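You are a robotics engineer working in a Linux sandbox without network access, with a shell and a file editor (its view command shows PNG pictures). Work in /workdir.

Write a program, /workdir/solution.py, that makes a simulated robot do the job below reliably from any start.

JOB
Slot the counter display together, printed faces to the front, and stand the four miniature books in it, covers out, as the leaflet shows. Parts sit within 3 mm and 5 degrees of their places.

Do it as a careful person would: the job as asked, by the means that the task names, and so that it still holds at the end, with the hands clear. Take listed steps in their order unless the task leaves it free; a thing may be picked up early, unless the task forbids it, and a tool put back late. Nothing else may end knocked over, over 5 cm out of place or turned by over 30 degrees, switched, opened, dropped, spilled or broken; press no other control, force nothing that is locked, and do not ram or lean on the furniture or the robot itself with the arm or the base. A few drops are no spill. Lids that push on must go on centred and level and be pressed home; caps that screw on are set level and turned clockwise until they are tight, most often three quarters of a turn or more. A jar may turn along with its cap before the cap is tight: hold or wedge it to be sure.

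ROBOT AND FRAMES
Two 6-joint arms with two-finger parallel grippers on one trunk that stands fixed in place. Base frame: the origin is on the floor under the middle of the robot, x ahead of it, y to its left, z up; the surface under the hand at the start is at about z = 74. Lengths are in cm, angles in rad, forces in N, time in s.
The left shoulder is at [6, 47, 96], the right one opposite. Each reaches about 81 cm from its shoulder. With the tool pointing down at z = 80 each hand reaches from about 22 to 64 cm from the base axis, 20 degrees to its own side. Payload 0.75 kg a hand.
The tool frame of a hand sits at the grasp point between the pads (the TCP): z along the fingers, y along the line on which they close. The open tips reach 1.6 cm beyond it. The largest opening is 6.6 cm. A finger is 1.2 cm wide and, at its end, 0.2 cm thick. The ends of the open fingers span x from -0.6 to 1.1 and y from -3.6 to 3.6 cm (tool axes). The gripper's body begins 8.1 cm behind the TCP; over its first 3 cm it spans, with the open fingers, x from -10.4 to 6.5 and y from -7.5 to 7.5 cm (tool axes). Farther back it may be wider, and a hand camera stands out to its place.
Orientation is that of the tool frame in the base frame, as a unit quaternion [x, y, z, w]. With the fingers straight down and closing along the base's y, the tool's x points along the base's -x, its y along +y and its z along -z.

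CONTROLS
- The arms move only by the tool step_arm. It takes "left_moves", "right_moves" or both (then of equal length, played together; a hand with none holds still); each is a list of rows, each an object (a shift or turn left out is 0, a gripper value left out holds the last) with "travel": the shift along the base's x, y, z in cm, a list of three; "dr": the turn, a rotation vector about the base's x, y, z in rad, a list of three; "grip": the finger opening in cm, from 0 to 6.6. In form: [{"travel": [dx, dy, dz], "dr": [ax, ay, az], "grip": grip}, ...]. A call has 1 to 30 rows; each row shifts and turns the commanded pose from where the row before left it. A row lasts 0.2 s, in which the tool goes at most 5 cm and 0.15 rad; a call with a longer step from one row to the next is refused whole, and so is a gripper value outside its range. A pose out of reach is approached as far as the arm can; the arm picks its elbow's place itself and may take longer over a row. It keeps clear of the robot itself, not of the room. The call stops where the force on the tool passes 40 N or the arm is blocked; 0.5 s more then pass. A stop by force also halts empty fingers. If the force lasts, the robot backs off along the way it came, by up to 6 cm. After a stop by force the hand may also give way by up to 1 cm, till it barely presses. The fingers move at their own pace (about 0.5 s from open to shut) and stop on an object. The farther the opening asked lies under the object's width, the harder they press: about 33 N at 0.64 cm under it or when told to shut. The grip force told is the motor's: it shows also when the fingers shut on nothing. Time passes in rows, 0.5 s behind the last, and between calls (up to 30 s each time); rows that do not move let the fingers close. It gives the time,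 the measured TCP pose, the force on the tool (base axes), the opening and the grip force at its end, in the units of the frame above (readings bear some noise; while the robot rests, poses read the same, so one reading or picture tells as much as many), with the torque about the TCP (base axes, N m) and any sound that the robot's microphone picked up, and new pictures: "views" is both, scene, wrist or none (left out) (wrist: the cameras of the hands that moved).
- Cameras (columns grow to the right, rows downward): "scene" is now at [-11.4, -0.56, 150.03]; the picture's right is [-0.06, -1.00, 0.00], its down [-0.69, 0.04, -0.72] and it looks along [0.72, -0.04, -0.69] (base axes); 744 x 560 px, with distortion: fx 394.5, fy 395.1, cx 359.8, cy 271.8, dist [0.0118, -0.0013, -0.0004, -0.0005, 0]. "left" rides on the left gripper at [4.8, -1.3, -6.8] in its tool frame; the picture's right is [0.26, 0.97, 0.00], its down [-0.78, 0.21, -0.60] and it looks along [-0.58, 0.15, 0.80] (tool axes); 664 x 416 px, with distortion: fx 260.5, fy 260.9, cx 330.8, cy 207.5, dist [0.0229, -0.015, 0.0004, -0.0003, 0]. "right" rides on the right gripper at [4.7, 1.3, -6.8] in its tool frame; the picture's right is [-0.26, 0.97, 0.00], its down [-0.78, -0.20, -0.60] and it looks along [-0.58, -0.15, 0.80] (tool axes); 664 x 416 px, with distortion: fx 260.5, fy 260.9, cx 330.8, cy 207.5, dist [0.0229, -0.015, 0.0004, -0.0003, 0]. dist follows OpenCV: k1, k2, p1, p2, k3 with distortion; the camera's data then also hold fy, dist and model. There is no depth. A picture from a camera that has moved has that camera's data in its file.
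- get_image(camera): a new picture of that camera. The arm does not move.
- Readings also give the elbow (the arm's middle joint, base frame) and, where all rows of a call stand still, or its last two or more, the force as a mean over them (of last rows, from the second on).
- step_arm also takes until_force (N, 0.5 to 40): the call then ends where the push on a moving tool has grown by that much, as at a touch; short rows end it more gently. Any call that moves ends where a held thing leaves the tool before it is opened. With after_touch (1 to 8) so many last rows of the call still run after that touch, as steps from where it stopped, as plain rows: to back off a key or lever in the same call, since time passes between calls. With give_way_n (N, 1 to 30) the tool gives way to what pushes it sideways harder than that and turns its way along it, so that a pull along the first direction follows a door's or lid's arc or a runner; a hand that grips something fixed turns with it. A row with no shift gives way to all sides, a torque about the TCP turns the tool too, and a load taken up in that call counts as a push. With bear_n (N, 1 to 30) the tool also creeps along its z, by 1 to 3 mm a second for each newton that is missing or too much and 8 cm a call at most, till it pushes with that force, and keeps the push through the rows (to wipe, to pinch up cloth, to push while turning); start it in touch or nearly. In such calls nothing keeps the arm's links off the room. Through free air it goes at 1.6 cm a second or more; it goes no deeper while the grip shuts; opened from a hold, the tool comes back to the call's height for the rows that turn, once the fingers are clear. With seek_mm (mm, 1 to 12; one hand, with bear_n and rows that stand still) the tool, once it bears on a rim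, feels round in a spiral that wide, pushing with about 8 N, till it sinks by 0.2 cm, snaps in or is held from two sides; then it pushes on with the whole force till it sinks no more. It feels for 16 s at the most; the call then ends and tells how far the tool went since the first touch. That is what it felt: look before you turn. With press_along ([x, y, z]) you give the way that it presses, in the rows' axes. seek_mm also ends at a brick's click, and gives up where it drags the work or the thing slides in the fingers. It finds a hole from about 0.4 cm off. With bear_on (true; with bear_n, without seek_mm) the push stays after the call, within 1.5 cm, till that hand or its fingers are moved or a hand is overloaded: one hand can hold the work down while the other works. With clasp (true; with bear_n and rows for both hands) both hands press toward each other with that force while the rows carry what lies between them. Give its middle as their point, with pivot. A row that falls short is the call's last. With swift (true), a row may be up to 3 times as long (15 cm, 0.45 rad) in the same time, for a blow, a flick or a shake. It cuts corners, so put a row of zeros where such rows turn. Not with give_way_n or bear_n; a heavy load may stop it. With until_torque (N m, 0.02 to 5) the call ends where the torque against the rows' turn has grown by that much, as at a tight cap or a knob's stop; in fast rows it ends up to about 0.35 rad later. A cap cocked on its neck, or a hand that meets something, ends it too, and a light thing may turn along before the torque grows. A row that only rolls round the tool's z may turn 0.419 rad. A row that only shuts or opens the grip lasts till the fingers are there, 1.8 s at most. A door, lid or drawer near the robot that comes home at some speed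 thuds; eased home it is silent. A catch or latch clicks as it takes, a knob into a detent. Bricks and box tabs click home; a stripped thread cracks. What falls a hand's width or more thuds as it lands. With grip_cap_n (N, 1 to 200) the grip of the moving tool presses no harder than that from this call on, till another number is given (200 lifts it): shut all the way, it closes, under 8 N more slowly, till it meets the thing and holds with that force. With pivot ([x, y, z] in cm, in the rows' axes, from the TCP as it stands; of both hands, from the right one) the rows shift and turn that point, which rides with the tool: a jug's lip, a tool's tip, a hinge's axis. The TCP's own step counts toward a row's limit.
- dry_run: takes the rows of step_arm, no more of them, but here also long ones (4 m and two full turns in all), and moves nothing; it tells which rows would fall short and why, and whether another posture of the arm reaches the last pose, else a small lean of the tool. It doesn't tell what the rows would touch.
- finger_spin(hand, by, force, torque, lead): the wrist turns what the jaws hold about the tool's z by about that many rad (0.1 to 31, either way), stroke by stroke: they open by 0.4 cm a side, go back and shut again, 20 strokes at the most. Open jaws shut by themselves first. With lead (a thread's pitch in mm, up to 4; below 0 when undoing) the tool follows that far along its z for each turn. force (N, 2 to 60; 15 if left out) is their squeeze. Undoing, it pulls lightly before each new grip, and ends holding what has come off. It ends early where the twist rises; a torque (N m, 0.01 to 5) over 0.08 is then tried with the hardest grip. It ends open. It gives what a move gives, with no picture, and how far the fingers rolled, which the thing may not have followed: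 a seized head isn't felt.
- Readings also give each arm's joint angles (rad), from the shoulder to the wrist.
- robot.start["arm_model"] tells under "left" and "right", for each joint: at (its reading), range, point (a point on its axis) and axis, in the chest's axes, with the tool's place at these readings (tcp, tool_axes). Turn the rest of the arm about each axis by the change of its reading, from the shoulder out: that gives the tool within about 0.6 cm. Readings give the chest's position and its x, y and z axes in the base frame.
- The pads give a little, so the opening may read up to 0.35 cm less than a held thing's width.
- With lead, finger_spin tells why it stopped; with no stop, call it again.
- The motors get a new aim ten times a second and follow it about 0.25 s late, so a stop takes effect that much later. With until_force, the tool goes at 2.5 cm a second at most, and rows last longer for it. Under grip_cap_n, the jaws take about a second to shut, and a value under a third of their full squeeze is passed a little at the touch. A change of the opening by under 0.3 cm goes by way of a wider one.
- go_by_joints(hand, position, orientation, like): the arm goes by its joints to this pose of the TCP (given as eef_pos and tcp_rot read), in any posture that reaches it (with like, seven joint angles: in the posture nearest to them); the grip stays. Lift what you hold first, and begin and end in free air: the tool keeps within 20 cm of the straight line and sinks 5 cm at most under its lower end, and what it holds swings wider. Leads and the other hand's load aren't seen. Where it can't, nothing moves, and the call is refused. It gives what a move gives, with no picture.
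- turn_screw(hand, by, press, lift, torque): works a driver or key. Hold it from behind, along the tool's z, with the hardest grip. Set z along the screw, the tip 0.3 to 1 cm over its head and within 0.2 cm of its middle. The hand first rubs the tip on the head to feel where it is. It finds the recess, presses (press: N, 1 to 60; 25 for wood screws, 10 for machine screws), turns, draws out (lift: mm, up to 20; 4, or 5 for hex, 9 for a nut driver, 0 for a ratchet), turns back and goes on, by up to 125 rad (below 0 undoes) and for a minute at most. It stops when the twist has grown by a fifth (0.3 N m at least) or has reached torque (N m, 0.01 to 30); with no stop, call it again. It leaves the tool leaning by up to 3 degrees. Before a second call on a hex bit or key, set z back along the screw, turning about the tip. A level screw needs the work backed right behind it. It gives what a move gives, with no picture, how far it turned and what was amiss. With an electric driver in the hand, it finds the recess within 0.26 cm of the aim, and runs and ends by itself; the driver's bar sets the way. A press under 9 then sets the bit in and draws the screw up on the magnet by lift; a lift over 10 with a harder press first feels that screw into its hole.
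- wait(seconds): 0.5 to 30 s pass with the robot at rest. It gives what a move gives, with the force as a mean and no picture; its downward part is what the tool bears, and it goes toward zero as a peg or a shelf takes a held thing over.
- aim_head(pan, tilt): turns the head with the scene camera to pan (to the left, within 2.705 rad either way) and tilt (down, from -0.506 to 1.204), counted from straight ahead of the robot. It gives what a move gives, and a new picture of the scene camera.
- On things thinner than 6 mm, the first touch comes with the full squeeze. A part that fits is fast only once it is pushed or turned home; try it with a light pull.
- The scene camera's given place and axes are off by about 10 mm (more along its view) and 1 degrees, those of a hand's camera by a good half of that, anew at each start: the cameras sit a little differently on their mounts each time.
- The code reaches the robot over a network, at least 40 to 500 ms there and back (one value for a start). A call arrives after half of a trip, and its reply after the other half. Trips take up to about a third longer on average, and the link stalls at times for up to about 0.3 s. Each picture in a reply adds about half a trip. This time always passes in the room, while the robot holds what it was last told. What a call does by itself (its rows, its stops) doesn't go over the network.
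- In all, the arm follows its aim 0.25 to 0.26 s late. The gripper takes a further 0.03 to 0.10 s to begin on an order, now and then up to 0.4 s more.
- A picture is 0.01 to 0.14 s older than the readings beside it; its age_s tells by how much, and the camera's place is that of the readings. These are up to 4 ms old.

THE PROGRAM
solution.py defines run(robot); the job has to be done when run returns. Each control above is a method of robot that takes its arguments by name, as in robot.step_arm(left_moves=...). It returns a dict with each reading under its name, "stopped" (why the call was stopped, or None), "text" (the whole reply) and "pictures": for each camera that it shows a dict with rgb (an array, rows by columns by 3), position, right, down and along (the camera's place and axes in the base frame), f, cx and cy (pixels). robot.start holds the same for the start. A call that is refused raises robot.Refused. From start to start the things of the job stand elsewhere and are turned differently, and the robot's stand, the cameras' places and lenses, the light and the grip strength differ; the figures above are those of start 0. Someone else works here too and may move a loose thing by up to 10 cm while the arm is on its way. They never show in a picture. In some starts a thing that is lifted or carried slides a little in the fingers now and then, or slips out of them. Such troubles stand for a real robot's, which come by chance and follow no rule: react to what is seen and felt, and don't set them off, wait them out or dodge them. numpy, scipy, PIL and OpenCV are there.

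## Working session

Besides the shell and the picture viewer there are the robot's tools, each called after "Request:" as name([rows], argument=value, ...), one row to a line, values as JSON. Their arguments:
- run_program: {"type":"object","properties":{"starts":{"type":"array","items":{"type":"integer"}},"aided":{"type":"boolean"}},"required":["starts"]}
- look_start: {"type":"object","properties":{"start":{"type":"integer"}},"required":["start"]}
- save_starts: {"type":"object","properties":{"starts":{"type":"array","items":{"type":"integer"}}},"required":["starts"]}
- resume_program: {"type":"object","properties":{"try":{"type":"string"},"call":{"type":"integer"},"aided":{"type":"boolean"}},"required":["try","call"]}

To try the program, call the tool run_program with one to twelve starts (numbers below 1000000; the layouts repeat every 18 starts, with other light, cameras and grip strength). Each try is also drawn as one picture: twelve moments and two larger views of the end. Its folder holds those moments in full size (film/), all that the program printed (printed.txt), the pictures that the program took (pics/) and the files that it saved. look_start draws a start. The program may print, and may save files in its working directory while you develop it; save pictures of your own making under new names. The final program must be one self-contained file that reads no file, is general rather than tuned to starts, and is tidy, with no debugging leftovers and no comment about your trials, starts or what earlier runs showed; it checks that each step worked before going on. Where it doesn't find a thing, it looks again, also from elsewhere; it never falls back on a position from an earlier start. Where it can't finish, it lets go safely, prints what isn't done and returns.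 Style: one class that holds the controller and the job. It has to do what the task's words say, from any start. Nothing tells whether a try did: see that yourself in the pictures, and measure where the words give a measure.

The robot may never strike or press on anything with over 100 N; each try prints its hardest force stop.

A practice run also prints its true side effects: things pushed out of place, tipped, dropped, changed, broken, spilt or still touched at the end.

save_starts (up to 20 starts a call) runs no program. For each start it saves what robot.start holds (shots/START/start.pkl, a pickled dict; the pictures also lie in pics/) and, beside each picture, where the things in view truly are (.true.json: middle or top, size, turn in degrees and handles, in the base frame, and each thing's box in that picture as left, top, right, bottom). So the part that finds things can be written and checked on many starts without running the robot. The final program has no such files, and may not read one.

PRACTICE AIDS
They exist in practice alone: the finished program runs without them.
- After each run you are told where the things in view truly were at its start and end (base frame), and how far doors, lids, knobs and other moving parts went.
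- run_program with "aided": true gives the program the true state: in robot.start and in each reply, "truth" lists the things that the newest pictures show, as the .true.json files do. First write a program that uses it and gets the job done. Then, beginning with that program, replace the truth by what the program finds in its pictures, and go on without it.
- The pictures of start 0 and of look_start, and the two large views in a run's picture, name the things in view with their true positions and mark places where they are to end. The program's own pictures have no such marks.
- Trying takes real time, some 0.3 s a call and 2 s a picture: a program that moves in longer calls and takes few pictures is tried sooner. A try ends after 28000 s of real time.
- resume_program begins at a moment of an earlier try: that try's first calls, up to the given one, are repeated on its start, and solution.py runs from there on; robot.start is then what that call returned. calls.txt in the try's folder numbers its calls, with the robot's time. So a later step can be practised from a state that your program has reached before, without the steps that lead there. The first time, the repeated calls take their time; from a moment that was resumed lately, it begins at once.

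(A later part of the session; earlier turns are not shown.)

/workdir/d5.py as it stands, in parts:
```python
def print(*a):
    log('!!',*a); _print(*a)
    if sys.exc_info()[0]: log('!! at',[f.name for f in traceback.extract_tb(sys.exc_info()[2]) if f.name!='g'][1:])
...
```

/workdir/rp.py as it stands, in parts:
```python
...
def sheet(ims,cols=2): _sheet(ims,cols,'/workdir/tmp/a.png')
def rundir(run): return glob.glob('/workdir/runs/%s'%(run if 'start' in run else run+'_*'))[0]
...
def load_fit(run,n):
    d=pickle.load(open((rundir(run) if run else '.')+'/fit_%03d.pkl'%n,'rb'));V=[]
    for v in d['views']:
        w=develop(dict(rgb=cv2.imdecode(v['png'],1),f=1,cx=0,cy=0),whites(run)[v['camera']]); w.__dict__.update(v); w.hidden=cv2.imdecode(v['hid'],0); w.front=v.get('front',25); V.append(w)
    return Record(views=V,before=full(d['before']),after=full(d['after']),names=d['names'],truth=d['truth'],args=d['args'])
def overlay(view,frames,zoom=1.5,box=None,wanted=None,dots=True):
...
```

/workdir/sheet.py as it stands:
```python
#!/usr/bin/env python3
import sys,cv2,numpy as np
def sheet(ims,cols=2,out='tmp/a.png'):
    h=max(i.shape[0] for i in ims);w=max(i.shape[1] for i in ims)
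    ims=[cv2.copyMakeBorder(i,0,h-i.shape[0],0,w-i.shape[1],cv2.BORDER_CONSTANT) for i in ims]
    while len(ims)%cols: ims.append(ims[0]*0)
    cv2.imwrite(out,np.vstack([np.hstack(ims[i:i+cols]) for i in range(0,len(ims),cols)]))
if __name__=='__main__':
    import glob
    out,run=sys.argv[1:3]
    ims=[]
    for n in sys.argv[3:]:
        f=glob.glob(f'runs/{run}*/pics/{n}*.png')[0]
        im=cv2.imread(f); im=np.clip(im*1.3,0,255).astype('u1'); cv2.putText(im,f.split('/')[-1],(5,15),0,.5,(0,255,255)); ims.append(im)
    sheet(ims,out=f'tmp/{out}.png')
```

```bash
cd /workdir && cat src/h_stock* src/i_take*
```

```text
    # ------------------------------------------------------------ taking stock

    def likeliest(self, views, names, others, poses, enough):
        """Fits the first of the things from one after another of these poses, till enough of it shows.

        The first pose is the one to be expected, and stays unless another is clearly
        better.  The best fit is kept, and the answer is whether it is borne out."""
        name, found = names[0], []
        for pose in poses:
            self.frames[self.mover(name)].pose = pose
            result = self.refit(views, names, others, 3 if found else 1)
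            share = result.share[name] * (name in result.shown)
            found.append((share + 0.1 * (not found), share > 0, self.frames[self.mover(name)].pose))
            if share > enough * (0.7 if len(found) > 1 else 1):
                break
        _, shown, self.frames[self.mover(name)].pose = max(found, key=lambda entry: entry[0])
        return shown

    def inspect(self, name, *cameras):
        """Looks at a thing and at what it stands in or goes into, and tells whether it is about where it was.

        A held part that shows poorly may have slid or, in free air, swung between the fingertips."""
        views, root = self.look(*cameras), lineage(self.frames, name)[-1]
        names = list(dict.fromkeys([name] + self.group("plinth" if root in HANDS else root)))
        others = [other for other in self.things(*names) if "scene" in cameras and (
            other in STANDS or np.linalg.norm(difference(self.pose(other), self.pose(name))[:2]) < 18)]
        swings = (15, -15, 30, -30, 45, -45) if root in HANDS and not self.entering(name) else ()
        poses = [self.frames[self.mover(name)].pose @ turn(y=by) for by in (0, 0, *swings)]
        return self.likeliest(views, names, others, poses, 0.7 * (root in HANDS))

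    def calibrate(self):
        """Finds how each hand's camera sits, from the outline of its fingers."""
        for hand in self.hands.values():
            views = self.look(hand.name)
            first = develop(self.robot.start["pictures"][hand.name], self.whites[hand.name])
            first.camera, first.aside, first.gap = hand.eye, 2.0, self.robot.start[hand.name + "_finger_gap"]
            result = fit(self.frames, [first, *views], [hand.name],
                         {hand.eye: spread(0.5, 0.5, 0.5, 0.45, 0.45, 0.45)}, (1, 0.4, 0.15))
            if result.share[hand.name] < 0.4:
                raise RuntimeError(f"the {hand.name} camera does not show its fingers")

    def anchor(self, views, names):
        """Fits all three cameras to the things, and then shifts the whole to where the hands are read."""
        read = np.array([self.pose(name)[:2, 3] for name in HANDS]) @ [1, 1j]
        fit(self.frames, views[:1], names, {"scene": spread(1, 1, 1.5, 1, 1, 1), **{name: self.doubt(name) for name in names}})
        for name, view in zip(HANDS, views[1:]):
            fit(self.frames, [view], names, {name: spread(1.2, 1.2, 0.6, 2, 2, 2)}, (1, 0.5, 0.2))
        result = fit(self.frames, views, names, {**dict.fromkeys(("scene",) + HANDS, 2 * HAND_DOUBT),
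                                                 **{name: self.doubt(name) for name in names}})
        seen = np.array([self.pose(name)[:2, 3] for name in HANDS]) @ [1, 1j]
        angle = np.angle((read[0] - read[1]) / (seen[0] - seen[1]))
        move = read.mean() - seen.mean() * np.exp(1j * angle)
        for part in self.frames.values():
            if part.parent is None:
                part.pose = twist([move.real, move.imag, 0, 0, 0, angle]) @ part.pose
        for name in HANDS:
            self.learn_offsets(self.hands[name], result.sigma[name])

    def seek(self, name, views):
        """Searches for a thing near where it was and then everywhere, if need be from other places."""
        x, y = self.pose(name)[:2, 3] if name in self.frames else (0, 0)
        for side in (14, 34, None):
            for area in [((x - 12, x + 12), (y - 12, y + 12))] * bool(x) + [()]:
                if self.find(name, views, *area) and name in self.refit(views, self.group(name), self.things(*self.group(name))).shown:
                    return views
            if side is None:
                raise RuntimeError(f"the {name} is not to be seen")
            for hand in self.hands.values():
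                if not hand.held:
                    self.watch(hand, [(42, side * hand.side, TABLE_Z)], 180 - 50 * hand.side, 55, 36)
            views = self.look("scene", *HANDS)
            self.refit(views, [stand for stand in STANDS if stand != name])

    def survey(self):
        """Finds everything, and how the cameras truly sit.  Each new try looks with the head turned otherwise."""
        self.frames.pop("scene", None)
        self.whites.clear()
        self.note(self.robot.aim_head(pan=(0.0, 0.2, -0.2)[self.setbacks % 3], tilt=0.85 + 0.1 * (self.setbacks % 2)))
        for hand in self.hands.values():
            here = self.pose(hand.name)
            self.slide(hand, shift(-2, 3 * hand.side, max(0, 102 - here[2, 3])) @ here, 2, OPEN)
        for hand in self.hands.values():
            self.park(hand)
        self.calibrate()
        views = self.look("scene", *HANDS)
        for name in STANDS:
            if not self.find(name, views[:1], ys=RANGES[name]):
                raise RuntimeError(f"the {name} is not to be seen")
        self.anchor(views, list(STANDS + CARDS))
        self.front = table_front(views[0], self.pose("scene"))
        for view in views:
            view.front = self.front
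        for name in ("step",) + BOOKS:
            if not self.find(name, views):
                views = self.seek(name, views)
        self.refit(views, self.things())

    def take_stock(self):
        """Stands back, and searches anew for whatever is no longer where it was."""
        for hand in self.hands.values():
            if not hand.held:
                self.park(hand)
        views = self.look("scene", *HANDS)
        names = sorted(self.things(), key=lambda name: name not in HOLDERS)
        result = self.refit(views, names)
        for name in names:
            if self.frames[name].parent is None and result.count[name] >= 10 and name not in result.shown:
                views = self.seek(name, views)

    # ------------------------------------------------------------ taking and letting go

    def hand_room(self, hand, poses, gap, boxes):
        """How far the arm is from its limits, and the hand from the boxes, at poses of the tool."""
        (angles, room), boxes = self.angles_for(hand, poses), boxes + BODY
        return room, np.minimum.reduce([clearance(poses, HAND_SKIN, boxes) - 0.3, clearance(poses, finger_skin(gap), boxes),
                                        forearm_room(hand.arm, angles, boxes) - 0.5])

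    def choose(self, hand, name, goal, entries=(LIFT,), ways=None):
        """The best grasp for taking a part and setting it down at the goal.  A cost over 100 rules it out.

        entries are poses that the part passes, in the goal's axes.  After a trouble, grasps that are
        not yet tried come first.  The step's ends are alike, so its own axes may be turned round."""
        boxes = self.boxes(self.things(name))
        best, halves = Record(cost=np.inf), (0, 180) if name == "step" and self.frames[name].parent is None else (0,)
        for (cost, *grips), half in product(ways or grasps(name, self.shapes[name]), halves):
            key = name, grips[0].tobytes()
            cost += 1.5 * self.grasps_used[key] * bool(self.setbacks)
            for place, passes, grip, gap in zip((self.pose(name) @ turn(z=half), goal), ((LIFT,), entries), grips, OPENINGS[name]):
                if cost < best.cost:
                    poses = place @ np.array([grip, grip @ shift(z=-APPROACH), *(pose @ grip for pose in passes)])
                    room, clear = (values.min() for values in self.hand_room(hand, poses, gap, boxes))
                    cost += max(3 - room, 0) + 3 * max(1.5 - room, 0) + 4 * max(0.8 - clear, 0)
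                    cost += 100 * (room < 0.3 or clear < 0.1)
            if cost < best.cost:
                best = Record(cost=cost, taking=grips[0], carrying=grips[1], half=half, key=key)
        self.frames[name].pose = self.frames[name].pose @ turn(z=best.half)
        return best

    def expect(self, name, *cameras):
        before = self.pose(name)
        if not self.inspect(name, *cameras) or abs(difference(self.pose(name), before)[5]) > 25 * DEG:
            raise RuntimeError(f"the {name} is not where it was")
        if self.gone:
            raise RuntimeError(f"the {min(self.gone)} is no longer in its place")

    def reach(self, hand, name, grasp, gap, depth, slack):
        """Brings the open fingers to a grasp on a thing, looking on the way.

        depth is how far before the grasp the fingertips pass the thing's outside."""
        def tool(back):
            return self.pose(name) @ grasp @ shift(z=-back)

        self.travel(hand, tool(APPROACH), gap)
        self.expect(name, hand.name, "scene")
        near = min(depth + 0.6, APPROACH - RUN_UP)
        self.stroke(hand, tool(near + RUN_UP), tool(near))
        self.expect(name, hand.name, "scene")
        if np.any(self.miss(hand, tool(near), [(0, 0, TIP)], tool(0)) > slack):
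            self.settle(hand, tool(near + RUN_UP), tool(near), slack)
        self.stroke(hand, tool(near + RUN_UP), tool(0), free=False)

    def holding(self, hand, name):
        """Whether the shut fingers stand as far apart as they do on this part."""
        width = 0.3 if name in CARDS else 5.6 if name in BOOKS else 4.0
        return max(0.4 * width, width - 0.5) < hand.gap < width + 0.3

    def take(self, hand, name, grasp):
        """Grasps a part and lifts it out of its place."""
        if grasp.cost > 100:
            raise RuntimeError(f"there is no way to grasp the {name}")
        shape = self.shapes[name]
        self.grasps_used[grasp.key] += 1
        depth = min((shape.high[2] - carry(grasp.taking, [0, 0, TIP])[2]) / -grasp.taking[2, 2], 3.3)
        self.reach(hand, name, grasp.taking, OPENINGS[name][0], depth, (0.25, 0.15, 0.3))
        self.set_gap(hand, 0.0)
        if not self.holding(hand, name):
            self.let_go(hand, OPENINGS[name][0])
            raise RuntimeError(f"the fingers missed the {name}")
        rise = shift(*self.pose(name)[:3, 2] * 2.5)
        hand.held = name
        self.frames[hand.hold].pose = shift(z=TIP - 0.3)
        self.frames[name].parent = hand.hold
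        self.frames[name].pose = inverse(grasp.carrying @ self.frames[hand.hold].pose)
        self.slide(hand, rise @ self.pose(hand.name), 0.6, free=False)

    def tool_for(self, hand, pose):
        """The pose of the tool that puts the held part at this pose."""
        return pose @ inverse(self.pose(hand.held)) @ self.pose(hand.name)

    def let_go(self, hand, gap, parent=None):
        """Opens the fingers and draws them back."""
        self.send(hand, [hand.aim, self.slack_aim(hand)])
        if hand.held:
            attach(self.frames, hand.held, parent)
        hand.held = hand.errand = None
        self.set_gap(hand, gap)
        self.slide(hand, self.pose(hand.name) @ shift(z=-APPROACH), 1.0, free=False)

    def put(self, hand, goal):
        """Stands the held part at a free place."""
        name, hand.errand = hand.held, goal
        self.travel(hand, self.tool_for(hand, shift(z=3) @ goal))
        if not self.inspect(name, hand.name, "scene") and not self.holding(hand, name):
            raise RuntimeError(f"the {name} has slipped out of the fingers")
        for height in (1, -0.15):
            self.stroke(hand, self.tool_for(hand, shift(z=2.5) @ goal), self.tool_for(hand, shift(z=height) @ goal), free=height > 0)
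        self.let_go(hand, OPEN)
        self.stand_upright(name, goal[2, 3])

    def stand_upright(self, name, height):
        """Notes that a part has come to stand level at this height."""
        middle = self.frames[name].pose @ shift(z=self.shapes[name].high[2] / 2)
        self.frames[name].pose = shift(*middle[:2, 3], height) @ turn(z=yaw_of(middle))

    def free_places(self, name, yaws):
        """Places on level ground where a part could stand, the nearest first."""
        shape, here = self.shapes[name], self.pose(name)[:3, 3]
        spots = here + corners(np.arange(-20, 21, 2), np.arange(-20, 21, 2), [0])
        spots = spots[(spots[:, 0] > max(30, self.front + shape.high[0] + 1.5)) & (spots[:, 0] < 56)]
        spots[:, 2] = self.ground(spots)
        poses = np.array([shift(*spot) @ turn(z=yaw) for spot in spots[np.argsort(np.hypot(*(spots - here)[:, :2].T))] for yaw in yaws])
        base = corners(*zip(shape.low, shape.high))
        level = np.array([np.ptp(self.ground(carry(pose, base))) == 0 for pose in poses])
        return poses[level & (clearance(shift(z=1.3) @ poses, shape.rim, self.boxes(self.things(name)), 0) > 1.2)]

    def set_aside(self, hand):
        """Stands the held part at the nearest free place where the hand has room."""
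        goals = self.free_places(hand.held, yaw_of(self.pose(hand.held)) + np.array([0, -30, 30, -60, 60]))
        for goal in goals:
            poses = self.tool_for(hand, np.array([goal, shift(z=3) @ goal]))
            if np.min(self.hand_room(hand, np.vstack([poses, poses @ shift(z=-APPROACH)]), OPEN, self.boxes(self.things()))) > 1.5:
                return self.put(hand, goal)
        raise RuntimeError(f"there is no free place for the {hand.held}")

    # ------------------------------------------------------------ the plinth

    def plinth_room(self, poses, *but):
        boxes = self.boxes(self.things(*self.group("plinth"), *but))
        return clearance(poses, self.shapes["plinth"].rim, boxes, 0)

    def work_place(self):
        """Where the plinth is best worked on: well on the table and in reach, between the holders, and facing the left arm."""
        between = np.mean([self.pose(name)[1, 3] for name in HOLDERS])
        spots = corners(max(36, self.front + SUPPORT) + np.arange(3), between + np.arange(-8, 8.1, 0.5), [TABLE_Z])
        poses = np.array([shift(*spot) @ turn(z=WORK_YAW) for spot in spots])
        reach = np.linalg.norm((spots - self.hands["right"].arm.points[1])[:, :2], axis=1)
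        merit = (4 * np.minimum(self.plinth_room(poses, "step"), 2.2) - 0.7 * np.maximum(reach - 57, 0)
                 - np.abs(spots[:, :2] - [max(36, self.front + SUPPORT + 2), -6]) @ [0.4, 0.3])
        return poses[np.argmax(merit)]

    def footing(self, poses):
        """For poses of the plinth, how far the second nearest of its corners lies inside the table's edge."""
        return np.sort(poses[:, 0, :3] @ corners([-8.5, 8.5], [-5.8, 5.8], [0]).T, axis=1)[:, 1] + poses[:, 0, 3] - self.front

    def plinth_path(self, goal):
        """The roomiest of a few ways to push the plinth over the table to the goal."""
        start = self.pose("plinth")
        x, y, yaw = *start[:2, 3], yaw_of(start)
        ways = [[(goal[0, 3] + short, goal[1, 3], yaw)] for short in (0, 1.5, 3)]
        ways += [[(x, goal[1, 3], yaw), *way] for way in ways] + [[], [(x, goal[1, 3], yaw_of(goal))]]
        paths = []
        for stops in ways:
            poses = [start] + [shift(a, b, TABLE_Z) @ turn(z=angle) for a, b, angle in stops] + [goal]
            path = np.vstack([line(a, b, 1.0) for a, b in zip(poses, poses[1:])])
            lack = np.maximum([2 - self.plinth_room(path, "step"), 1.5 - self.footing(path)], 0)
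            paths.append(((lack ** 2).sum() + 0.02 * len(path), path))
        return min(paths, key=lambda entry: entry[0])[1]

    def shelve_step(self):
        """Takes the step out of the plinth's way, to a free place on the cross panels' holder."""
        hand = self.hands["right"]
        self.take(hand, "step", self.choose(hand, "step", self.pose("cross holder") @ SHELF))
        self.put(hand, self.pose("cross holder") @ SHELF)

    def drag(self, path):
        """Pinches an end of the plinth, one fingertip in its slot, and takes it along the path as far as the arm can.

        An end that hangs over the table's edge is raised, lest it catch there."""
        start, boxes, gap = self.pose("plinth"), self.boxes(self.things("plinth")), 2.9
        best = (0, None)
        for hand, end, along, tilt, across in product(self.hands.values(), (1, -1), (0, -4, 4), (0, -20, 20), (90, -90)):
            grasp = pinch((end * (7.6 + gap / 2), along, 1.5), tilt, 0, across=across)
            poses = np.array([start, *path]) @ grasp
            angles, room = self.angles_for(hand, poses)
            able = ((np.minimum(room, self.angles_for(hand, poses @ shift(z=-APPROACH))[1]) > 1.5)
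                    & (np.abs(np.diff(angles, axis=0, prepend=angles[:1])).max(1) < 1))
            key = hand.name, end, along
            cost = abs(along) / 2 + abs(tilt) / 4 + 1.2 * self.grasps_used[key]
            if np.append(able, False).argmin() - cost + 10 > best[0]:
                for back in (0, APPROACH):
                    able &= self.hand_room(hand, poses @ shift(z=-back), gap, boxes)[1] > 0.8
                count = np.append(able, False).argmin() - 1
                merit = count - cost + 10 * (count == len(path))
                if count > 0 and merit > best[0]:
                    best = merit, (hand, grasp, count, key)
        if best[1] is None:
            raise RuntimeError("the plinth cannot be reached")
        hand, grasp, count, key = best[1]
        self.grasps_used[key] += 1
        self.reach(hand, "plinth", grasp, gap, 0.5, (0.4, 0.09, 0.25))
        for radius in (0.2, 0.35):
            if self.miss(hand, self.pose("plinth") @ grasp, [(0, 0, TIP)], start)[2] > 0.3:
                self.wiggle(hand, (0, 0, TIP), radius, 0.1)
        self.set_gap(hand, 0.0)
        if 1.9 < hand.gap < 2.6 and np.abs(difference(self.pose("plinth"), start)[:3]).max() < 1.5:
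            poses = np.array([self.pose("plinth"), *path[:count]]) @ inverse(self.pose("plinth")) @ self.pose(hand.name)
            poses[:, 2, 3] += 0.1 + 0.3 * (self.footing(start[None])[0] < 1 and poses[0, 0, 3] < start[0, 3])
            self.play(hand, self.path_for(hand, poses), free=False)
            self.frames["plinth"].pose = path[count - 1]
        self.let_go(hand, 2.7)
        self.expect("plinth", hand.name, "scene")

    def set_plinth(self):
        """Brings the plinth to where both hands reach all of it."""
        goal = self.work_place()
        for attempt in range(7):
            off, leave = difference(goal, self.pose("plinth")), attempt + 4 * self.setbacks
            if np.hypot(*off[:2]) < 1.3 + 0.1 * leave and abs(off[5]) < (5.5 + 0.5 * leave) * DEG:
                return
            path = self.plinth_path(goal)
            shelved = np.linalg.norm(difference(self.pose("cross holder") @ SHELF, self.pose("step"))[:3]) < 1.5
            if not shelved and clearance(path, self.shapes["plinth"].rim, self.boxes(["step"]), 0).min() < 2.5:
                self.shelve_step()
            else:
                self.drag(path)
        raise RuntimeError("the plinth does not come to its place")
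```

```bash
cd /workdir && cat src/j_fit* src/k_books* src/l_job* src/z_run*; cat harness.py d5.py build.py
```

```text
    # ------------------------------------------------------------ fitting the parts in

    def seat(self, name):
        return self.pose("plinth") @ SEATS[name]

    def worker(self, name):
        return self.hands["left" if name in SIDES + BOOKS else "right"]

    def stand_by(self, hand, name, grasp):
        """Takes the other hand to where it sees a part go into its seat."""
        seat, entry = self.seat(name), GATES[name][0]
        tools = [shift(z=rise) @ seat @ grasp @ shift(z=-back) for rise, back in ((0, 0), (entry + 2, 0), (0, APPROACH))]
        wide = min(self.shapes[name].high[0], 7.5)
        points = carry(seat, corners(np.linspace(-wide, wide, 5), [0], np.linspace(entry * 0.4, entry + 3, 3)))
        azimuth = yaw_of(self.pose("plinth")) - (90 if hand.name == "right" else 0) + (0, -25, 25)[self.setbacks % 3]
        self.watch(self.other(hand), points, azimuth, busy=self.angles_for(hand, np.array(tools))[0])

    def foot(self, hand):
        """The two ends of the held part's foot, in the tool's axes."""
        wide = min(self.shapes[hand.held].high[0], 7.5)
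        return carry(inverse(self.pose(hand.name)) @ self.pose(hand.held), [(-wide, 0, 0), (wide, 0, 0)])

    def offsets(self, name):
        """How far the two ends of a part's foot are from their places, in the seat's axes."""
        wide = min(self.shapes[name].high[0], 7.5)
        ends = np.array([(-wide, 0, 0), (wide, 0, 0)])
        return carry(inverse(self.seat(name)) @ self.pose(name), ends) - ends

    def berth(self, name, height):
        """The pose at this height over its seat in which a part is in line with those that stand there.

        The middle panel keeps a little to the front till it has passed the step's edge."""
        seat = self.seat(name)
        if name == "header":
            back = inverse(seat) @ self.pose("back")
            return seat @ shift(-back[0, 3]) @ back @ shift(z=15 + height)
        if name not in CROSSES + ("step",):
            return seat @ shift(z=height)
        crossing = (SEATS[name][1, 3], 0, min(height, GATES[name][0]) + 1.4)
        left, right = (carry(inverse(seat) @ self.pose(side), crossing) for side in SIDES)
        middle = (left + right)[:2] / 2 - [0, 0.12 * (name == "middle" and height > 5)]
        return seat @ shift(*middle, height) @ turn(z=np.arctan2(*(right - left)[1::-1]) / DEG)

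    def over(self, hand, height):
        return self.tool_for(hand, self.berth(hand.held, height))

    def height(self, name):
        """How high over its seat the higher end of a part's foot is."""
        return self.offsets(name)[:, 2].max()

    def astray(self, hand):
        """How far the held part's foot is out of line, along and across."""
        level = self.offsets(hand.held)[:, 2].mean()
        return self.miss(hand, self.over(hand, level), self.foot(hand), self.seat(hand.held))[:2]

    def line_up(self, hand, start, height):
        """Brings the held part into line at this height, as both hands' cameras see it."""
        name = hand.held
        slack = np.array(SLACKS[name])
        for _ in range(3):
            self.settle(hand, self.over(hand, start), self.over(hand, height), [*slack, 0.3], self.foot(hand), self.seat(name))
            self.expect(name, *HANDS)
            if np.all(self.astray(hand) < slack + 0.1) and np.ptp(self.offsets(name)[:, 2]) < 0.3:
                return

    def push(self, hand, start, end, aside=(0, 0)):
        """Lowers the held part in one stroke, and works it down where it catches on an edge."""
        name, middle = hand.held, self.foot(hand).mean(0)
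        aim = shift(*self.seat(name)[:2, :2] @ aside)
        self.stroke(hand, aim @ self.over(hand, start), aim @ self.over(hand, end), middle, free=False)
        for radius in (0.25, 0.35):
            if self.height(name) > end + 0.25 and np.all(self.astray(hand) < 0.42):
                self.wiggle(hand, middle, radius, 0.2)
        self.expect(name, *HANDS)

    def thread(self, hand):
        """Takes the held part through each of the narrow places over its seat."""
        name, ceiling = hand.held, np.inf
        for gate in GATES[name]:
            for attempt in range(7):
                start = min(gate + 0.45 + RUN_UP, max(ceiling, gate + 1.2))
                if self.height(name) < gate - 0.3:
                    break
                if attempt == 6:
                    raise RuntimeError(f"the {name} does not go in")
                if attempt or gate == GATES[name][0]:
                    self.line_up(hand, start, gate + 0.45)
                else:
                    start = self.height(name)
                self.push(hand, start, gate - 0.6)
            ceiling = gate - 0.4

    def sidle(self, hand):
        """Takes the step in between the sides, which may lean.

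        It goes in askew, so that one back corner comes first and eases its side outward."""
        middle = (inverse(self.seat("step")) @ self.berth("step", 10))[0, 3]
        way = (-1 if middle > 0 else 1) * (-1) ** self.setbacks

        def tool(aside, height, yaw):
            return self.tool_for(hand, self.seat("step") @ shift(middle + way * aside, 0, height) @ turn(z=way * yaw) @ shift(y=-2))

        self.settle(hand, tool(-0.5, 14.6, 6), tool(-0.5, 13, 6), 0.22, self.foot(hand), self.seat("step"))
        self.expect("step", *HANDS)
        for stops in ([(-0.5, 10.9, 6)], [(0.4, 10.9, 6), (0.4, 8.7, 6)], [(-middle * way, 7.8, 0)]):
            for stop in stops:
                self.slide(hand, tool(*stop), 0.35, free=False)
            self.expect("step", *HANDS)
            if self.height("step") > stops[-1][1] + 0.85:
                raise RuntimeError("the step does not go in")

    def entering(self, name):
        """Whether a part is over its seat and between the others."""
        offsets = self.offsets(name)
        return np.abs(offsets[:, :2]).max() < 3.5 and offsets[:, 2].min() < GATES[name][0] + 1

    def porch(self, name):
        """Where a part waits before it goes in, in its seat's axes."""
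        return shift(0, -2 * (name not in CARDS), GATES[name][0] + 2)

    def grasp_for(self, name):
        entries = [self.porch(name) @ turn(z=yaw) for yaw in ((-7, 7) if name == "step" else (0,))]
        return self.choose(self.worker(name), name, self.seat(name) @ shift(z=DROPS.get(name, 0)), entries)

    def cramped(self, hand):
        """Whether the held part has slid so far in the fingers that the hand has no room at its seat."""
        tool = self.over(hand, DROPS.get(hand.held, 0))
        return np.min(self.hand_room(hand, tool[None], OPENINGS[hand.held][1], self.boxes(self.things()))) < -0.15

    def fetch(self, name):
        """Takes a part and holds it over its seat."""
        hand = self.worker(name)
        if hand.held and name not in CARDS and self.cramped(hand):
            self.set_aside(hand)
        if not hand.held:
            grasp = self.grasp_for(name)
            self.stand_by(hand, name, grasp.carrying)
            self.take(hand, name, grasp)
        if not self.entering(name):
            self.travel(hand, self.tool_for(hand, self.seat(name) @ self.porch(name)))
        self.stand_by(hand, name, inverse(self.pose(name)) @ self.pose(hand.name))
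        self.expect(name, *HANDS)
        if name not in CARDS and self.cramped(hand):
            raise RuntimeError(f"the {name} has slid in the fingers")
        return hand

    def centre(self, hand, start, weights):
        """Sets the held part down from this height, and again while it lands beside its place, along or across."""
        name, aside = hand.held, np.zeros(2)
        for attempt in range(5):
            self.push(hand, start, -0.1, aside)
            off = self.offsets(name).mean(0)[:2] * np.sign(weights)
            if np.linalg.norm(off * weights) < 0.11 + 0.015 * attempt:
                return
            aside -= 0.6 * off

    def lower(self, hand):
        """Takes the held part from its last narrow place down to its seat.  A cross panel may slide the last of the way by itself."""
        name = hand.held
        if name == "header":
            self.centre(hand, 1.4, (1, 0))
        elif name in CARDS:
            self.push(hand, self.height(name), DROPS.get(name, -0.1))
        else:
            if self.height(name) > 3:
                self.slide(hand, self.over(hand, 2), 0.6, free=False)
            self.line_up(hand, 2, 0.5)
            self.centre(hand, 2, (0.6, 1.2) if name == "step" else (1, 1))
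        if self.height(name) > (min(GATES[name][-1] - 0.6, 3) if name in CROSSES else 0.4):
            raise RuntimeError(f"the {name} does not go home")

    def fault(self, name):
        """How far (cm) a part that has been let go is from its place; 5 degrees count as 0.3."""
        if self.frames[name].parent != "plinth":
            return np.inf
        offsets = self.offsets(name)
        if name in CARDS:
            return max(0.8 * self.height(name), abs(offsets[:, 0].mean()) * (name == "header"))
        if name == "step":
            return np.abs(offsets * [0.8, 1.2, 0.8]).max()
        return max(np.linalg.norm(offsets.mean(0)), 0.06 * abs(wrap(yaw_of(self.pose(name)) - yaw_of(self.seat(name)))))

    def seated(self, name):
        """Whether a part is in its place.  After each try, less is asked of it."""
        return self.fault(name) < min((0.195 if name in SIDES + CROSSES else 0.13) + 0.035 * self.tries[name], 0.3)

    def fit_in(self, name):
        """Puts a part in its place, and looks whether it stays there."""
        if self.tries[name] >= 5:
            raise RuntimeError(f"the {name} does not stay in its place")
        hand = self.fetch(name)
        if name != "step":
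            self.thread(hand)
        elif self.height(name) > 7:
            self.sidle(hand)
        self.lower(hand)
        self.let_go(hand, OPENINGS[name][1], "plinth")
        self.tries[name] += 1
        if name not in CARDS:
            self.stand_upright(name, SEATS[name][2, 3])
        elif self.height(name) > 0.6:
            self.likeliest(self.look(*HANDS), [name, "plinth", *self.done], [], [SEATS[name], self.frames[name].pose], 1.0)
        self.expect(name, *HANDS)
        self.setbacks = 0

    def tick_off(self, name):
        """Counts a part as done.  One that stands in slots can do no more than lean."""
        self.done.append(name)
        if name in SIDES + CROSSES:
            self.frames[name].pose = SEATS[name] @ turn(x=rotvec(inverse(SEATS[name]) @ self.frames[name].pose)[0] / DEG)

    # ------------------------------------------------------------ the books

    def check_facing(self, name):
        """Looks at a book's narrow sides till it is plain which of them is the spine."""
        hand = self.worker(name)
        for side in (1, -1):
            if self.votes[name] < 0.5:
                pose = self.pose(name) @ turn(z=0 if self.pose(name)[1, 0] * side > 0 else 180)
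                self.watch(hand, carry(pose, corners([2.9], [0], [2, 4, 6, 8])), yaw_of(pose))
                if not self.inspect(name, hand.name, "scene"):
                    raise RuntimeError(f"the {name} is not where it was")

    def turn_book(self, names):
        """Stands one of these books so that it can be taken from the side of its cover."""
        best = Record(cost=100)
        for name in names:
            hand, first = self.worker(name), self.frames[name].pose
            ways = grasps(name, self.shapes[name], (-10, 10, 0, -25, 25), 2.3)
            if self.choose(hand, name, first, ways=ways).cost > best.cost:
                continue
            for number, goal in enumerate(self.free_places(name, (-100, -125))[:40]):
                self.frames[name].pose = goal
                cost = self.grasp_for(name).cost + number / 10
                self.frames[name].pose = first
                if cost < best.cost:
                    grasp = self.choose(hand, name, goal, ways=ways)
                    if cost + grasp.cost < best.cost:
                        best = Record(cost=cost + grasp.cost, name=name, grasp=grasp, goal=goal)
        if best.cost == 100:
            raise RuntimeError("none of the books can be reached")
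        self.take(hand, best.name, best.grasp)
        self.put(hand, best.goal)
        self.expect(best.name, hand.name, "scene")

    def next_book(self, names):
        """The book that is easiest to put in, the left ones first.  Where none can be as it stands, one is turned."""
        for name in names:
            self.check_facing(name)
        for _ in range(4):
            costs = [self.grasp_for(name).cost + 0.3 * SEATS[name][0, 3] + 1.1 - 3 * bool(self.frames[name].parent) for name in names]
            if min(costs) < 90:
                return names[np.argmin(costs)]
            self.turn_book([name for name in names if self.frames[name].parent is None])
        raise RuntimeError("none of the books can be reached")

    def review(self):
        """Looks at the books once more from above their covers, and takes those off the list that have moved."""
        hand, plinth = self.hands["left"], self.pose("plinth")
        tops = np.vstack([carry(self.seat(name), corners([-2.8, 2.8], [-1.1], [8.3])) for name in BOOKS])
        self.watch(hand, tops, yaw_of(plinth) - 90 + (0, -20, 20)[self.setbacks % 3], 50, 17)
        unseen = {name for name in BOOKS if not self.inspect(name, *HANDS)}
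        self.gone = self.gone - set(BOOKS) | unseen
        if self.gone:
            raise RuntimeError(f"the {min(self.gone)} is not to be seen in its place")
        self.done = [name for name in self.done if name not in BOOKS or self.fault(name) < 0.25 or self.seated(name)]

    # ------------------------------------------------------------ the job

    def assemble(self):
        """Goes on with the leaflet's steps from where they stand."""
        for hand in self.hands.values():
            if hand.errand is not None:
                self.put(hand, hand.errand)
        if not self.done and not self.hands["left"].held:
            self.set_plinth()
        while True:
            waiting = [name for name in ORDER if name not in self.done]
            if not waiting:
                self.review()
                if len(self.done) == len(ORDER):
                    return
            elif seated := [name for name in waiting if self.seated(name)]:
                self.tick_off(seated[0])
            else:
                self.fit_in(self.hands["left"].held or self.next_book(waiting) if waiting[0] in BOOKS else waiting[0])

    def back_out(self):
        """Takes the hands, with what they still hold, out of the work."""
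        self.note(self.robot.wait(seconds=1))
        for hand in self.hands.values():
            if hand.held and not self.holding(hand, hand.held):
                self.let_go(hand, OPENINGS[hand.held][1], "plinth" if self.entering(hand.held) else None)
            elif hand.held and self.entering(hand.held):
                rise = GATES[hand.held][0] + 2 - self.offsets(hand.held)[:, 2].min()
                self.slide(hand, shift(z=rise) @ self.pose(hand.name), 0.6, free=False)
            elif self.room_along(hand, hand.angles, self.boxes(self.things()))[0] < 0.6:
                self.slide(hand, shift(z=3) @ self.pose(hand.name) @ shift(z=0 if hand.held else -2), 0.6, free=False)

    def withdraw(self):
        """Sets down whatever is still held, and takes the hands clear."""
        with suppress(RuntimeError, self.robot.Refused):
            self.back_out()
        for hand in self.hands.values():
            with suppress(RuntimeError, self.robot.Refused):
                if hand.held:
                    self.set_aside(hand)
                self.park(hand)

    def work(self):
        """Does the whole job, goes on after troubles, and says how it ended."""
        surveyed = False
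        for _ in range(25):
            try:
                if not surveyed:
                    self.survey()
                    surveyed, self.setbacks = True, 0
                else:
                    self.back_out()
                    self.take_stock()
                self.assemble()
                break
            except (RuntimeError, self.robot.Refused) as trouble:
                print("Trouble:", trouble)
                self.setbacks += 1
                if self.setbacks > 6:
                    break
        self.withdraw()
        missing = [name for name in ORDER if name not in self.done or name in self.gone]
        print("Not in place: " + ", ".join(missing) if missing else "The display is assembled and the books are in it.")


def run(robot):
    Assembler(robot).work()
import sys, pickle, glob, time, copy, os, traceback
np.set_printoptions(precision=2, suppress=True, linewidth=200)
NAMES={'display plinth':'plinth','front lip':'lip','middle panel':'middle','back panel':'back','card step':'step','header sign':'header','side panel holder':'side holder','cross panel holder':'cross holder'}
REC=open('rec.pkl','wb')
def pack(r):
    r=dict(r); r['pictures']={c:dict(p,rgb=cv2.imencode('.png',p['rgb'])[1]) for c,p in (r.get('pictures') or {}).items()}
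    return r
class Tap:
    def __init__(s,robot): s.r=robot; s.start=robot.start; s.Refused=robot.Refused; s.n=0; s.last=robot.start; s.truth=[]; pickle.dump(('start',{},pack(robot.start)),REC)
    def __getattr__(s,k):
        f=getattr(s.r,k)
        def g(**kw):
            r=f(**kw); s.n+=1
            if 'left_joint angles' in r: s.last=r
            else: s.pic=r
            pickle.dump((k,kw,pack(r)),REC); REC.flush()
            if r.get('truth'): s.truth=r['truth']
            return r
        return g
LOG=open('log.txt','w'); _print=print
def log(*a):
    _print(*a,file=LOG); LOG.flush()
class Dev(Assembler):
    def __init__(s,robot):
        s.shots=0
        tap=Tap(robot)
        if robot.start['time']>0:
            ang=np.array(robot.start['left_joint angles']+robot.start['right_joint angles'])
            near=[f for f in glob.glob('/workdir/runs/*/ck_*.pkl') if abs(float(f.split('_')[-1][:-4])/robot.start['time']-1)<.05]
            f=min(near,key=lambda f:np.abs(pickle.load(open(f,'rb'))['_ang']-ang).max()); d=pickle.load(open(f,'rb'))
            print('resumed',f)
            s.__dict__.update(d); s.robot=tap; tap.n=d['_n']; s.shapes=make_shapes()
            for k,p in s.frames.items():
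                if p.shape: p.shape=s.shapes[k]
            s.note(robot.start)
        else: super().__init__(tap)
    def say(s,*a): log('[%d %.0fs]'%(s.robot.n,s.robot.last['time']),*a)
    def lite(s): return {k:frame(p.pose.copy(),p.parent,bool(p.shape)) for k,p in s.frames.items()}
    def checkpoint(s,tag):
        d={k:v for k,v in s.__dict__.items() if k not in('robot','shapes')}
        d['frames']=s.lite(); d['_n']=s.robot.n; d['_ang']=s.robot.last['left_joint angles']+s.robot.last['right_joint angles']
        pickle.dump(d,open('ck_%03d_%s_%.1f.pkl'%(s.robot.n,tag.replace(' ','-'),s.robot.last['time']),'wb'))
        s.say('== checkpoint',tag)
    def truth_of(s,name):
        c=[t for t in s.robot.truth if NAMES.get(t['name'],t['name'].split()[0])==name or (name in SIDES and t['name']=='side panel')]
        if not c: return None
        mid=s.pose(name)@shift(z=s.shapes[name].high[2]/2)
        return min(c,key=lambda t:np.linalg.norm(t['centre']-mid[:3,3]))
    def error(s,name,ref=None):
        t=s.truth_of(name)
        if not t: return '-'
        mid=s.pose(name)@shift(z=s.shapes[name].high[2]/2)
        e=mid[:3,3]-t['centre']; a=wrap(yaw_of(mid)-t['yaw']-(90 if name in SIDES+BOOKS else 0))
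        return '%s %.1f'%(e,a)
    def look(s,*c):
        views=super().look(*c)
        for v in views: v.call=s.robot.n
        return views
    def refit(s,views,names,*a,**k):
        before=s.lite(); t=time.time()
        r=super().refit(views,names,*a,**k)
        s.shots+=1
        s.say('  fit#%d'%s.shots,'+'.join(v.camera.split()[0] for v in views),' '.join('%s %d/%.2f'%(n,r.count[n],r.share[n]) for i,n in enumerate(names) if i==0 or r.count[n]>=25 and r.share[n]<.5),
              'moved',untwist(inverse(placed(before,names[0]))@s.pose(names[0]))*[1,1,1,1/DEG,1/DEG,1/DEG],'err',s.error(names[0]),'%.1fs'%(time.time()-t))
        V=[]
        for v in views:
            d={k:x for k,x in v.__dict__.items() if k not in('colours','maps','rgb','hidden')}
            d['png']=cv2.imencode('.png',v.rgb.astype('u1'))[1]; d['hid']=cv2.imencode('.png',v.hidden)[1]; V.append(d)
        pickle.dump(dict(views=V,before=before,after=s.lite(),names=names,args=(a,k),truth=s.robot.truth),open('fit_%03d.pkl'%s.shots,'wb'))
        return r
    def stock(s):
        for n in s.things(): s.say('   ',n,s.pose(n)[:3,3],round(yaw_of(s.pose(n))),'err',s.error(n),'vote %.2f'%s.votes[n] if n in s.votes else '')
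    def stroke(s,hand,start,end,point=(0,0,TIP),free=True):
        super().stroke(hand,start,end,point,free)
        ax=s.seat(hand.held) if hand.held else end
        d=(carry(s.pose(hand.name),point)-carry(end,point))@ax[:3,:3]
        s.say('   stroke' if free else '   THRUST',hand.name[0],'miss',d,'rot',(rotvec(s.pose(hand.name)[:3,:3]@end[:3,:3].T)@ax[:3,:3]/DEG).round(1))
    def set_gap(s,hand,gap):
        super().set_gap(hand,gap); s.say('  gap',hand.name,gap,'->',hand.gap)
    def take(s,hand,name,g):
        s.say('TAKE',name,'cost %.1f tilt %.0f'%(g.cost,np.arccos(-g.taking[2,2])/DEG)); super().take(hand,name,g)
    def drag(s,path):
        s.say('DRAG',s.pose('plinth')[:2,3],round(yaw_of(s.pose('plinth'))),'to',path[-1][:2,3]); super().drag(path)
    def true_offset(s,name):
        t,p=s.truth_of(name),s.truth_of('plinth')
        if not t or not p: return '-'
        P=shift(*p['centre'])@turn(z=p['yaw'])@shift(z=-1)
        c=carry(inverse(P@SEATS[name]),t['centre'])-[0,0,s.shapes[name].high[2]/2]
        return '%s yaw %.0f tilt %s'%(c,wrap(t['yaw']+(90 if name in SIDES+BOOKS else 0)-yaw_of(P@SEATS[name])),t['tilt'])
    def report(s,name,tag):
        o=inverse(s.seat(name))@s.pose(name); h=s.shapes[name].high[2]/2
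        s.say(tag,name,'ends',*s.offsets(name),'lean %.1f'%(rotvec(o)/DEG)[0],'mid',carry(o,[0,0,h])-[0,0,h],'true',s.true_offset(name),'Fz',s.robot.last[s.worker(name).name+'_force'][2])
    def line_up(s,hand,*a):
        super().line_up(hand,*a); s.report(hand.held,' LINED')
    def slide(s,hand,pose,*a,**k):
        super().slide(hand,pose,*a,**k)
        if hand.held=="step" and s.entering("step"): s.say("   slid",*s.offsets("step"),"miss",difference(s.pose(hand.name),pose)*[1,1,1,57,57,57])
    def reckon_aim(s,hand,lag):
        a=hand.aim.copy(); super().reckon_aim(hand,lag)
        if np.abs(a-hand.aim).max()>.002: s.say("   reckon",hand.name,((hand.aim-a)*1000).round())
    def wiggle(s,hand,*a):
        super().wiggle(hand,*a); s.say('   wiggle',a[1],*(s.offsets(hand.held) if hand.held else ()))
    def push(s,hand,start,end,*a):
        r=super().push(hand,start,end,*a); s.report(hand.held,' PUSHED to %.2f'%end); return r
    def survey(s):
        if s.robot.start['time']==0:
            super().survey(); s.stock()
    def set_plinth(s):
        super().set_plinth(); s.checkpoint('plinth')
    def take_stock(s):
        s.say('RECOVER'); super().take_stock(); s.stock()
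    def check_facing(s,name):
        v=s.votes[name]; super().check_facing(name); s.say('  facing',name,'%.2f->%.2f'%(v,s.votes[name]),s.error(name))
    def put(s,hand,goal):
        s.say('PUT',hand.held,goal[:3,3],round(yaw_of(goal))); super().put(hand,goal)
    def fit_in(s,name):
        super().fit_in(name); s.report(name,'FREE fault %.2f'%s.fault(name)); s.checkpoint(name)
    def review(s):
        super().review()
        for n in BOOKS: s.report(n,'REVIEW fault %.2f'%s.fault(n))
    def withdraw(s):
        super().withdraw(); s.look('scene')
        for n in ORDER:
            if n in s.frames and s.frames[n].parent=='plinth': s.say('END',n,'fault %.2f'%s.fault(n),'true',s.true_offset(n))
def print(*a):
    log('!!',*a); _print(*a)
    if sys.exc_info()[0]: log('!! at',[f.name for f in traceback.extract_tb(sys.exc_info()[2]) if f.name!='g'][1:])
def run(robot):
    try: Dev(robot).work()
    except Exception as e: log(traceback.format_exc()); _print(repr(e))
#!/usr/bin/env python3
"""build.py [dev script]: solution.py from src, with the dev harness if a script is named"""
import glob,sys
s=''.join(open(f).read() for f in sorted(glob.glob('/workdir/src/[a-y]_*.py')))
if len(sys.argv)>1: s+='\n\n'+open('/workdir/harness.py').read()+'\n\n'+open(sys.argv[1]).read()
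else: s+=open('/workdir/src/z_run.py').read()
compile(s,'solution.py','exec')
open('/workdir/solution.py','w').write(s)
```

```bash
cd /workdir && ls runs/029_start114 | head -20; ls runs/029_start114/film; W=220 ./lg2 029_start114 | tail -60 | head -45; cat rp.py
```

```text
calls.txt
ck_043_plinth_118.4.pkl
ck_074_left-side_185.3.pkl
ck_106_right-side_254.6.pkl
ck_146_step_334.7.pkl
ck_185_back_435.3.pkl
ck_243_middle_552.0.pkl
ck_278_lip_637.8.pkl
ck_310_header_711.7.pkl
ck_352_red_803.0.pkl
ck_390_yellow_884.2.pkl
film
film.png
fit_001.pkl
fit_002.pkl
fit_003.pkl
fit_004.pkl
fit_005.pkl
fit_006.pkl
fit_007.pkl
00_0s.png
01_111s.png
02_195s.png
03_429s.png
04_576s.png
05_744s.png
06_898s.png
07_992s.png
08_1027s.png
09_1075s.png
10_1111s.png
11_1146s.png
[404 921s] gap left 6.35 -> 6.37
[405 923s] RECOVER
[406 930s] reckon left [. 0 -4. -9. 7. 14.]
[407 933s] reckon right [7. 0 . -12. 0 .]
[410 933s] fit#103 scene+left+right cross holder 415/0.73 green 57/0.02 moved [.12 -.1 0 .01 0 -.12] err [.12 -.44 -.01] -.1 2.9s
[411 942s] reckon left [. 0 . 0 6. .]
[412 945s] reckon right [. 0 . -2. 0 4.]
[415 945s] fit#104 scene+left+right cross holder 441/0.69 moved [-.06 -.01 0 0 0 .11] err [.1 -.38 -.01] .0 1.5s
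[416 954s] reckon left [. 0 . 0 . -4.]
[420 957s] fit#105 scene+left+right cross holder 464/0.73 moved [.06 .03 0 0 0 -.28] err [.14 -.45 -.01] -.3 2.4s
!! Trouble: the green is not to be seen
!! at ['take_stock', 'take_stock', 'seek']
[421 965s] RECOVER
[422 967s] reckon left [. 0 -3. 0 . .]
[423 969s] reckon right [0 0 . 0 -1. -5.]
[426 969s] fit#106 scene+left+right cross holder 414/0.74 green 58/0.02 moved [.04 -.02 0 .01 0 .19] err [.12 -.49 -.01] -.1 2.3s
[431 981s] fit#107 scene+left+right cross holder 442/0.68 moved [-.07 0 0 0 0 .08] err [.12 -.42 -.01] .0 1.7s
[436 992s] fit#108 scene+left+right cross holder 466/0.72 moved [.05 -.02 0 0 0 -.18] err [.1 -.47 -.01] -.2 4.0s
!! Trouble: the green is not to be seen
!! at ['take_stock', 'take_stock', 'seek']
[437 1000s] RECOVER
[442 1004s] fit#109 scene+left+right cross holder 413/0.74 green 58/0.02 moved [.03 -.01 0 0 0 .08] err [.09 -.5 -.01] -.1 3.4s
[447 1016s] fit#110 scene+left+right cross holder 442/0.67 moved [-.11 -.02 0 0 0 .14] err [.07 -.39 -.01] .1 1.2s
[452 1027s] fit#111 scene+left+right cross holder 463/0.72 moved [.1 .01 0 . 0 -.29] err [.08 -.49 -.01] -.2 1.0s
!! Trouble: the green is not to be seen
!! at ['take_stock', 'take_stock', 'seek']
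[453 1035s] RECOVER
[455 1039s] reckon right [-5. 0 . 0 . -1.]
[458 1039s] fit#112 scene+left+right cross holder 407/0.73 green 58/0.02 moved [.02 0 0 0 0 .17] err [.09 -.51 -.01] -.1 1.5s
[459 1048s] reckon left [1. 0 . -3. 0 3.]
[463 1051s] fit#113 scene+left+right cross holder 436/0.68 moved [-.12 -.03 0 0 0 .15] err [.06 -.39 -.01] .1 .9s
[468 1062s] fit#114 scene+left+right cross holder 456/0.72 moved [.08 .02 0 0 0 -.23] err [.08 -.47 -.01] -.2 3.0s
!! Trouble: the green is not to be seen
!! at ['take_stock', 'take_stock', 'seek']
[469 1071s] RECOVER
[474 1075s] fit#115 scene+left+right cross holder 407/0.72 green 58/0.02 moved [.04 -.01 0 .01 0 .05] err [.07 -.51 -.01] -.1 2.1s
[476 1087s] reckon right [. 0 . 0 -3. .]
[479 1087s] fit#116 scene+left+right cross holder 432/0.68 moved [-.09 -.03 0 0 0 .07] err [.04 -.42 -.01] -.0 1.4s
[481 1098s] reckon right [. 0 . 2. 0 .]
[484 1098s] fit#117 scene+left+right cross holder 451/0.72 moved [.07 .01 0 0 0 -.16] err [.05 -.48 -.01] -.2 1.0s
!! Trouble: the green is not to be seen
!! at ['take_stock', 'take_stock', 'seek']
[485 1106s] RECOVER
[486 1108s] reckon left [. 0 . 0 . -3.]
[490 1111s] fit#118 scene+left+right cross holder 405/0.73 green 58/0.02 moved [.03 .04 0 .01 0 .18] err [.09 -.51 -.01] -.0 1.6s
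"""offline tools: replay of recorded replies, and viewing of saved fits"""
import glob,os,sys,pickle,json,time
os.makedirs('/workdir/tmp/rp',exist_ok=True); sys.path.insert(0,'/workdir'); os.chdir('/workdir/tmp/rp')
exec(''.join(open(f).read() for f in sorted(glob.glob('/workdir/src/[a-y]_*.py')))+'\n'+open('/workdir/harness.py').read())
from sheet import sheet as _sheet
SH=make_shapes()
def sheet(ims,cols=2): _sheet(ims,cols,'/workdir/tmp/a.png')
def rundir(run): return glob.glob('/workdir/runs/%s'%(run if 'start' in run else run+'_*'))[0]
def records(run):
    f=open(rundir(run)+'/rec.pkl','rb');out=[]
    while True:
        try: k,kw,r=pickle.load(f)
        except EOFError: return out
        out.append((k,kw,r))
def unpack(r):
    return dict(r,pictures={c:dict(p,rgb=cv2.imdecode(p['rgb'],1)) for c,p in r['pictures'].items()})
class Replay:
    Refused=type('Refused',(Exception,),{})
    def __init__(s,run): s.rec=records(run); s.start=unpack(s.rec[0][2]); s.i=0
    def __getattr__(s,k):
        def g(**kw):
            s.i+=1
            if k=='get_image' and kw['camera']=='scene' and s.i<14 and s.rec[s.i+1][1]==kw: s.i+=1
            if s.i>=len(s.rec) or s.rec[s.i][0]!=k: raise EOFError('replay ends at %d %s'%(s.i,k))
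            return unpack(s.rec[s.i][2])
        return g
def full(fr): return {k:frame(p.pose.copy(),p.parent,SH[k] if p.shape else None) for k,p in fr.items()}
WH={}
def whites(run):
    if run not in WH:
        d=pickle.load(open(rundir(run)+'/fit_001.pkl','rb')); WH[run]={}
        for v in d['views']:
            c=placed(d['before'],v['camera'])
            WH[run][v['camera']]=table_white(dict(rgb=cv2.imdecode(v['png'],1),f=v['focal'][0],cx=v['centre'][0],cy=v['centre'][1],position=c[:3,3],right=c[:3,0],down=c[:3,1],along=c[:3,2]))
    return WH[run]
def load_fit(run,n):
    d=pickle.load(open((rundir(run) if run else '.')+'/fit_%03d.pkl'%n,'rb'));V=[]
    for v in d['views']:
        w=develop(dict(rgb=cv2.imdecode(v['png'],1),f=1,cx=0,cy=0),whites(run)[v['camera']]); w.__dict__.update(v); w.hidden=cv2.imdecode(v['hid'],0); w.front=v.get('front',25); V.append(w)
    return Record(views=V,before=full(d['before']),after=full(d['after']),names=d['names'],truth=d['truth'],args=d['args'])
def overlay(view,frames,zoom=1.5,box=None,wanted=None,dots=True):
    im=np.clip(view.rgb[...,::-1]*1.3,0,255).astype('u1')
    im[view.hidden>0]=im[view.hidden>0]*0.7+np.array([50,0,0])
    s=measure(frames,view,wanted or [n for n in frames if frames[n].shape],{},np.zeros((0,0)),5)
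    if box=='auto' and s:
        px=project(view,s.edges.points); box=(*np.maximum(px.min(0)-15,0).astype(int),*np.minimum(px.max(0)+15,view.size).astype(int))
    x0,y0,x1,y1=box if box not in(None,'auto') else (0,0,*view.size)
    if zoom>20: zoom=zoom/max(x1-x0,1.3*(y1-y0))
    im=cv2.resize(im[y0:y1,x0:x1],None,fx=zoom,fy=zoom,interpolation=cv2.INTER_CUBIC)
    if s and dots:
        px=(project(view,s.edges.points)-[x0,y0]+.5)*zoom-.5
        f=(s.worth*(np.abs(s.places)<1.3)).max(1)
        for p,w in zip(px,f):
            cv2.circle(im,tuple(np.round(p*16).astype(int)),14,(0,255,0) if w>.3 else (0,255,255) if w>.1 else (0,0,255),-1,shift=4,lineType=cv2.LINE_AA)
    return im
if __name__=='__main__':
    run=sys.argv[1]; ims=[]
    for a in sys.argv[2:]:
        f=load_fit(run,int(a.strip('bnz')))
        ims+=[overlay(v,f.before if 'b' in a else f.after,750,'auto',f.names[:1] if 'z' in a else None,'n' not in a) for v in f.views]
    sheet(ims,min(2,len(ims)))
```

```bash
cd /workdir && python3 - <<'E'
from rp import *
ims=[]
for run,n in (('029_start114',104),('029_start120',None)):
    if n is None:
        n=len(glob.glob(rundir(run)+'/fit_*'))-2
    f=load_fit(run,n)
    print([t for t in f.truth if 'book' in t['name']])
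    for v in f.views[:2]:
        ims.append(overlay(v,f.after,1.2,None,None,False))
sheet(ims,2)
E
```

```text
[{'name': 'red miniature book', 'centre': [40.0, -5.3, 86.1], 'size': [2.2, 5.6, 8.2], 'yaw': 123.0, 'tilt': 0, 'foot_top_z': [82.0, 90.2]}, {'name': 'green miniature book', 'centre': [45.3, 31.2, 76.6], 'size': [2.2, 5.6, 8.2], 'yaw': 150.0, 'tilt': 90, 'foot_top_z': [74.8, 78.5]}, {'name': 'yellow miniature book', 'centre': [37.8, -1.8, 80.1], 'size': [2.2, 5.6, 8.2], 'yaw': 124.0, 'tilt': 0, 'foot_top_z': [76.0, 84.2]}, {'name': 'blue miniature book', 'centre': [35.1, 18.7, 78.9], 'size': [2.2, 5.6, 8.2], 'yaw': -180.0, 'tilt': 0, 'foot_top_z': [74.8, 83.0]}]
[{'name': 'red miniature book', 'centre': [42.4, 12.1, 76.8], 'size': [2.2, 5.6, 8.2], 'yaw': 176.0, 'tilt': 90, 'foot_top_z': [74.0, 79.6]}, {'name': 'green miniature book', 'centre': [35.3, 30.6, 78.9], 'size': [2.2, 5.6, 8.2], 'yaw': -159.0, 'tilt': 0, 'foot_top_z': [74.8, 83.0]}, {'name': 'yellow miniature book', 'centre': [43.4, 32.9, 78.9], 'size': [2.2, 5.6, 8.2], 'yaw': -178.0, 'tilt': 0, 'foot_top_z': [74.8, 83.0]}, {'name': 'blue miniature book', 'centre': [37.2, 23.3, 78.9], 'size': [2.2, 5.6, 8.2], 'yaw': -178.0, 'tilt': 0, 'foot_top_z': [74.8, 83.0]}]
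```

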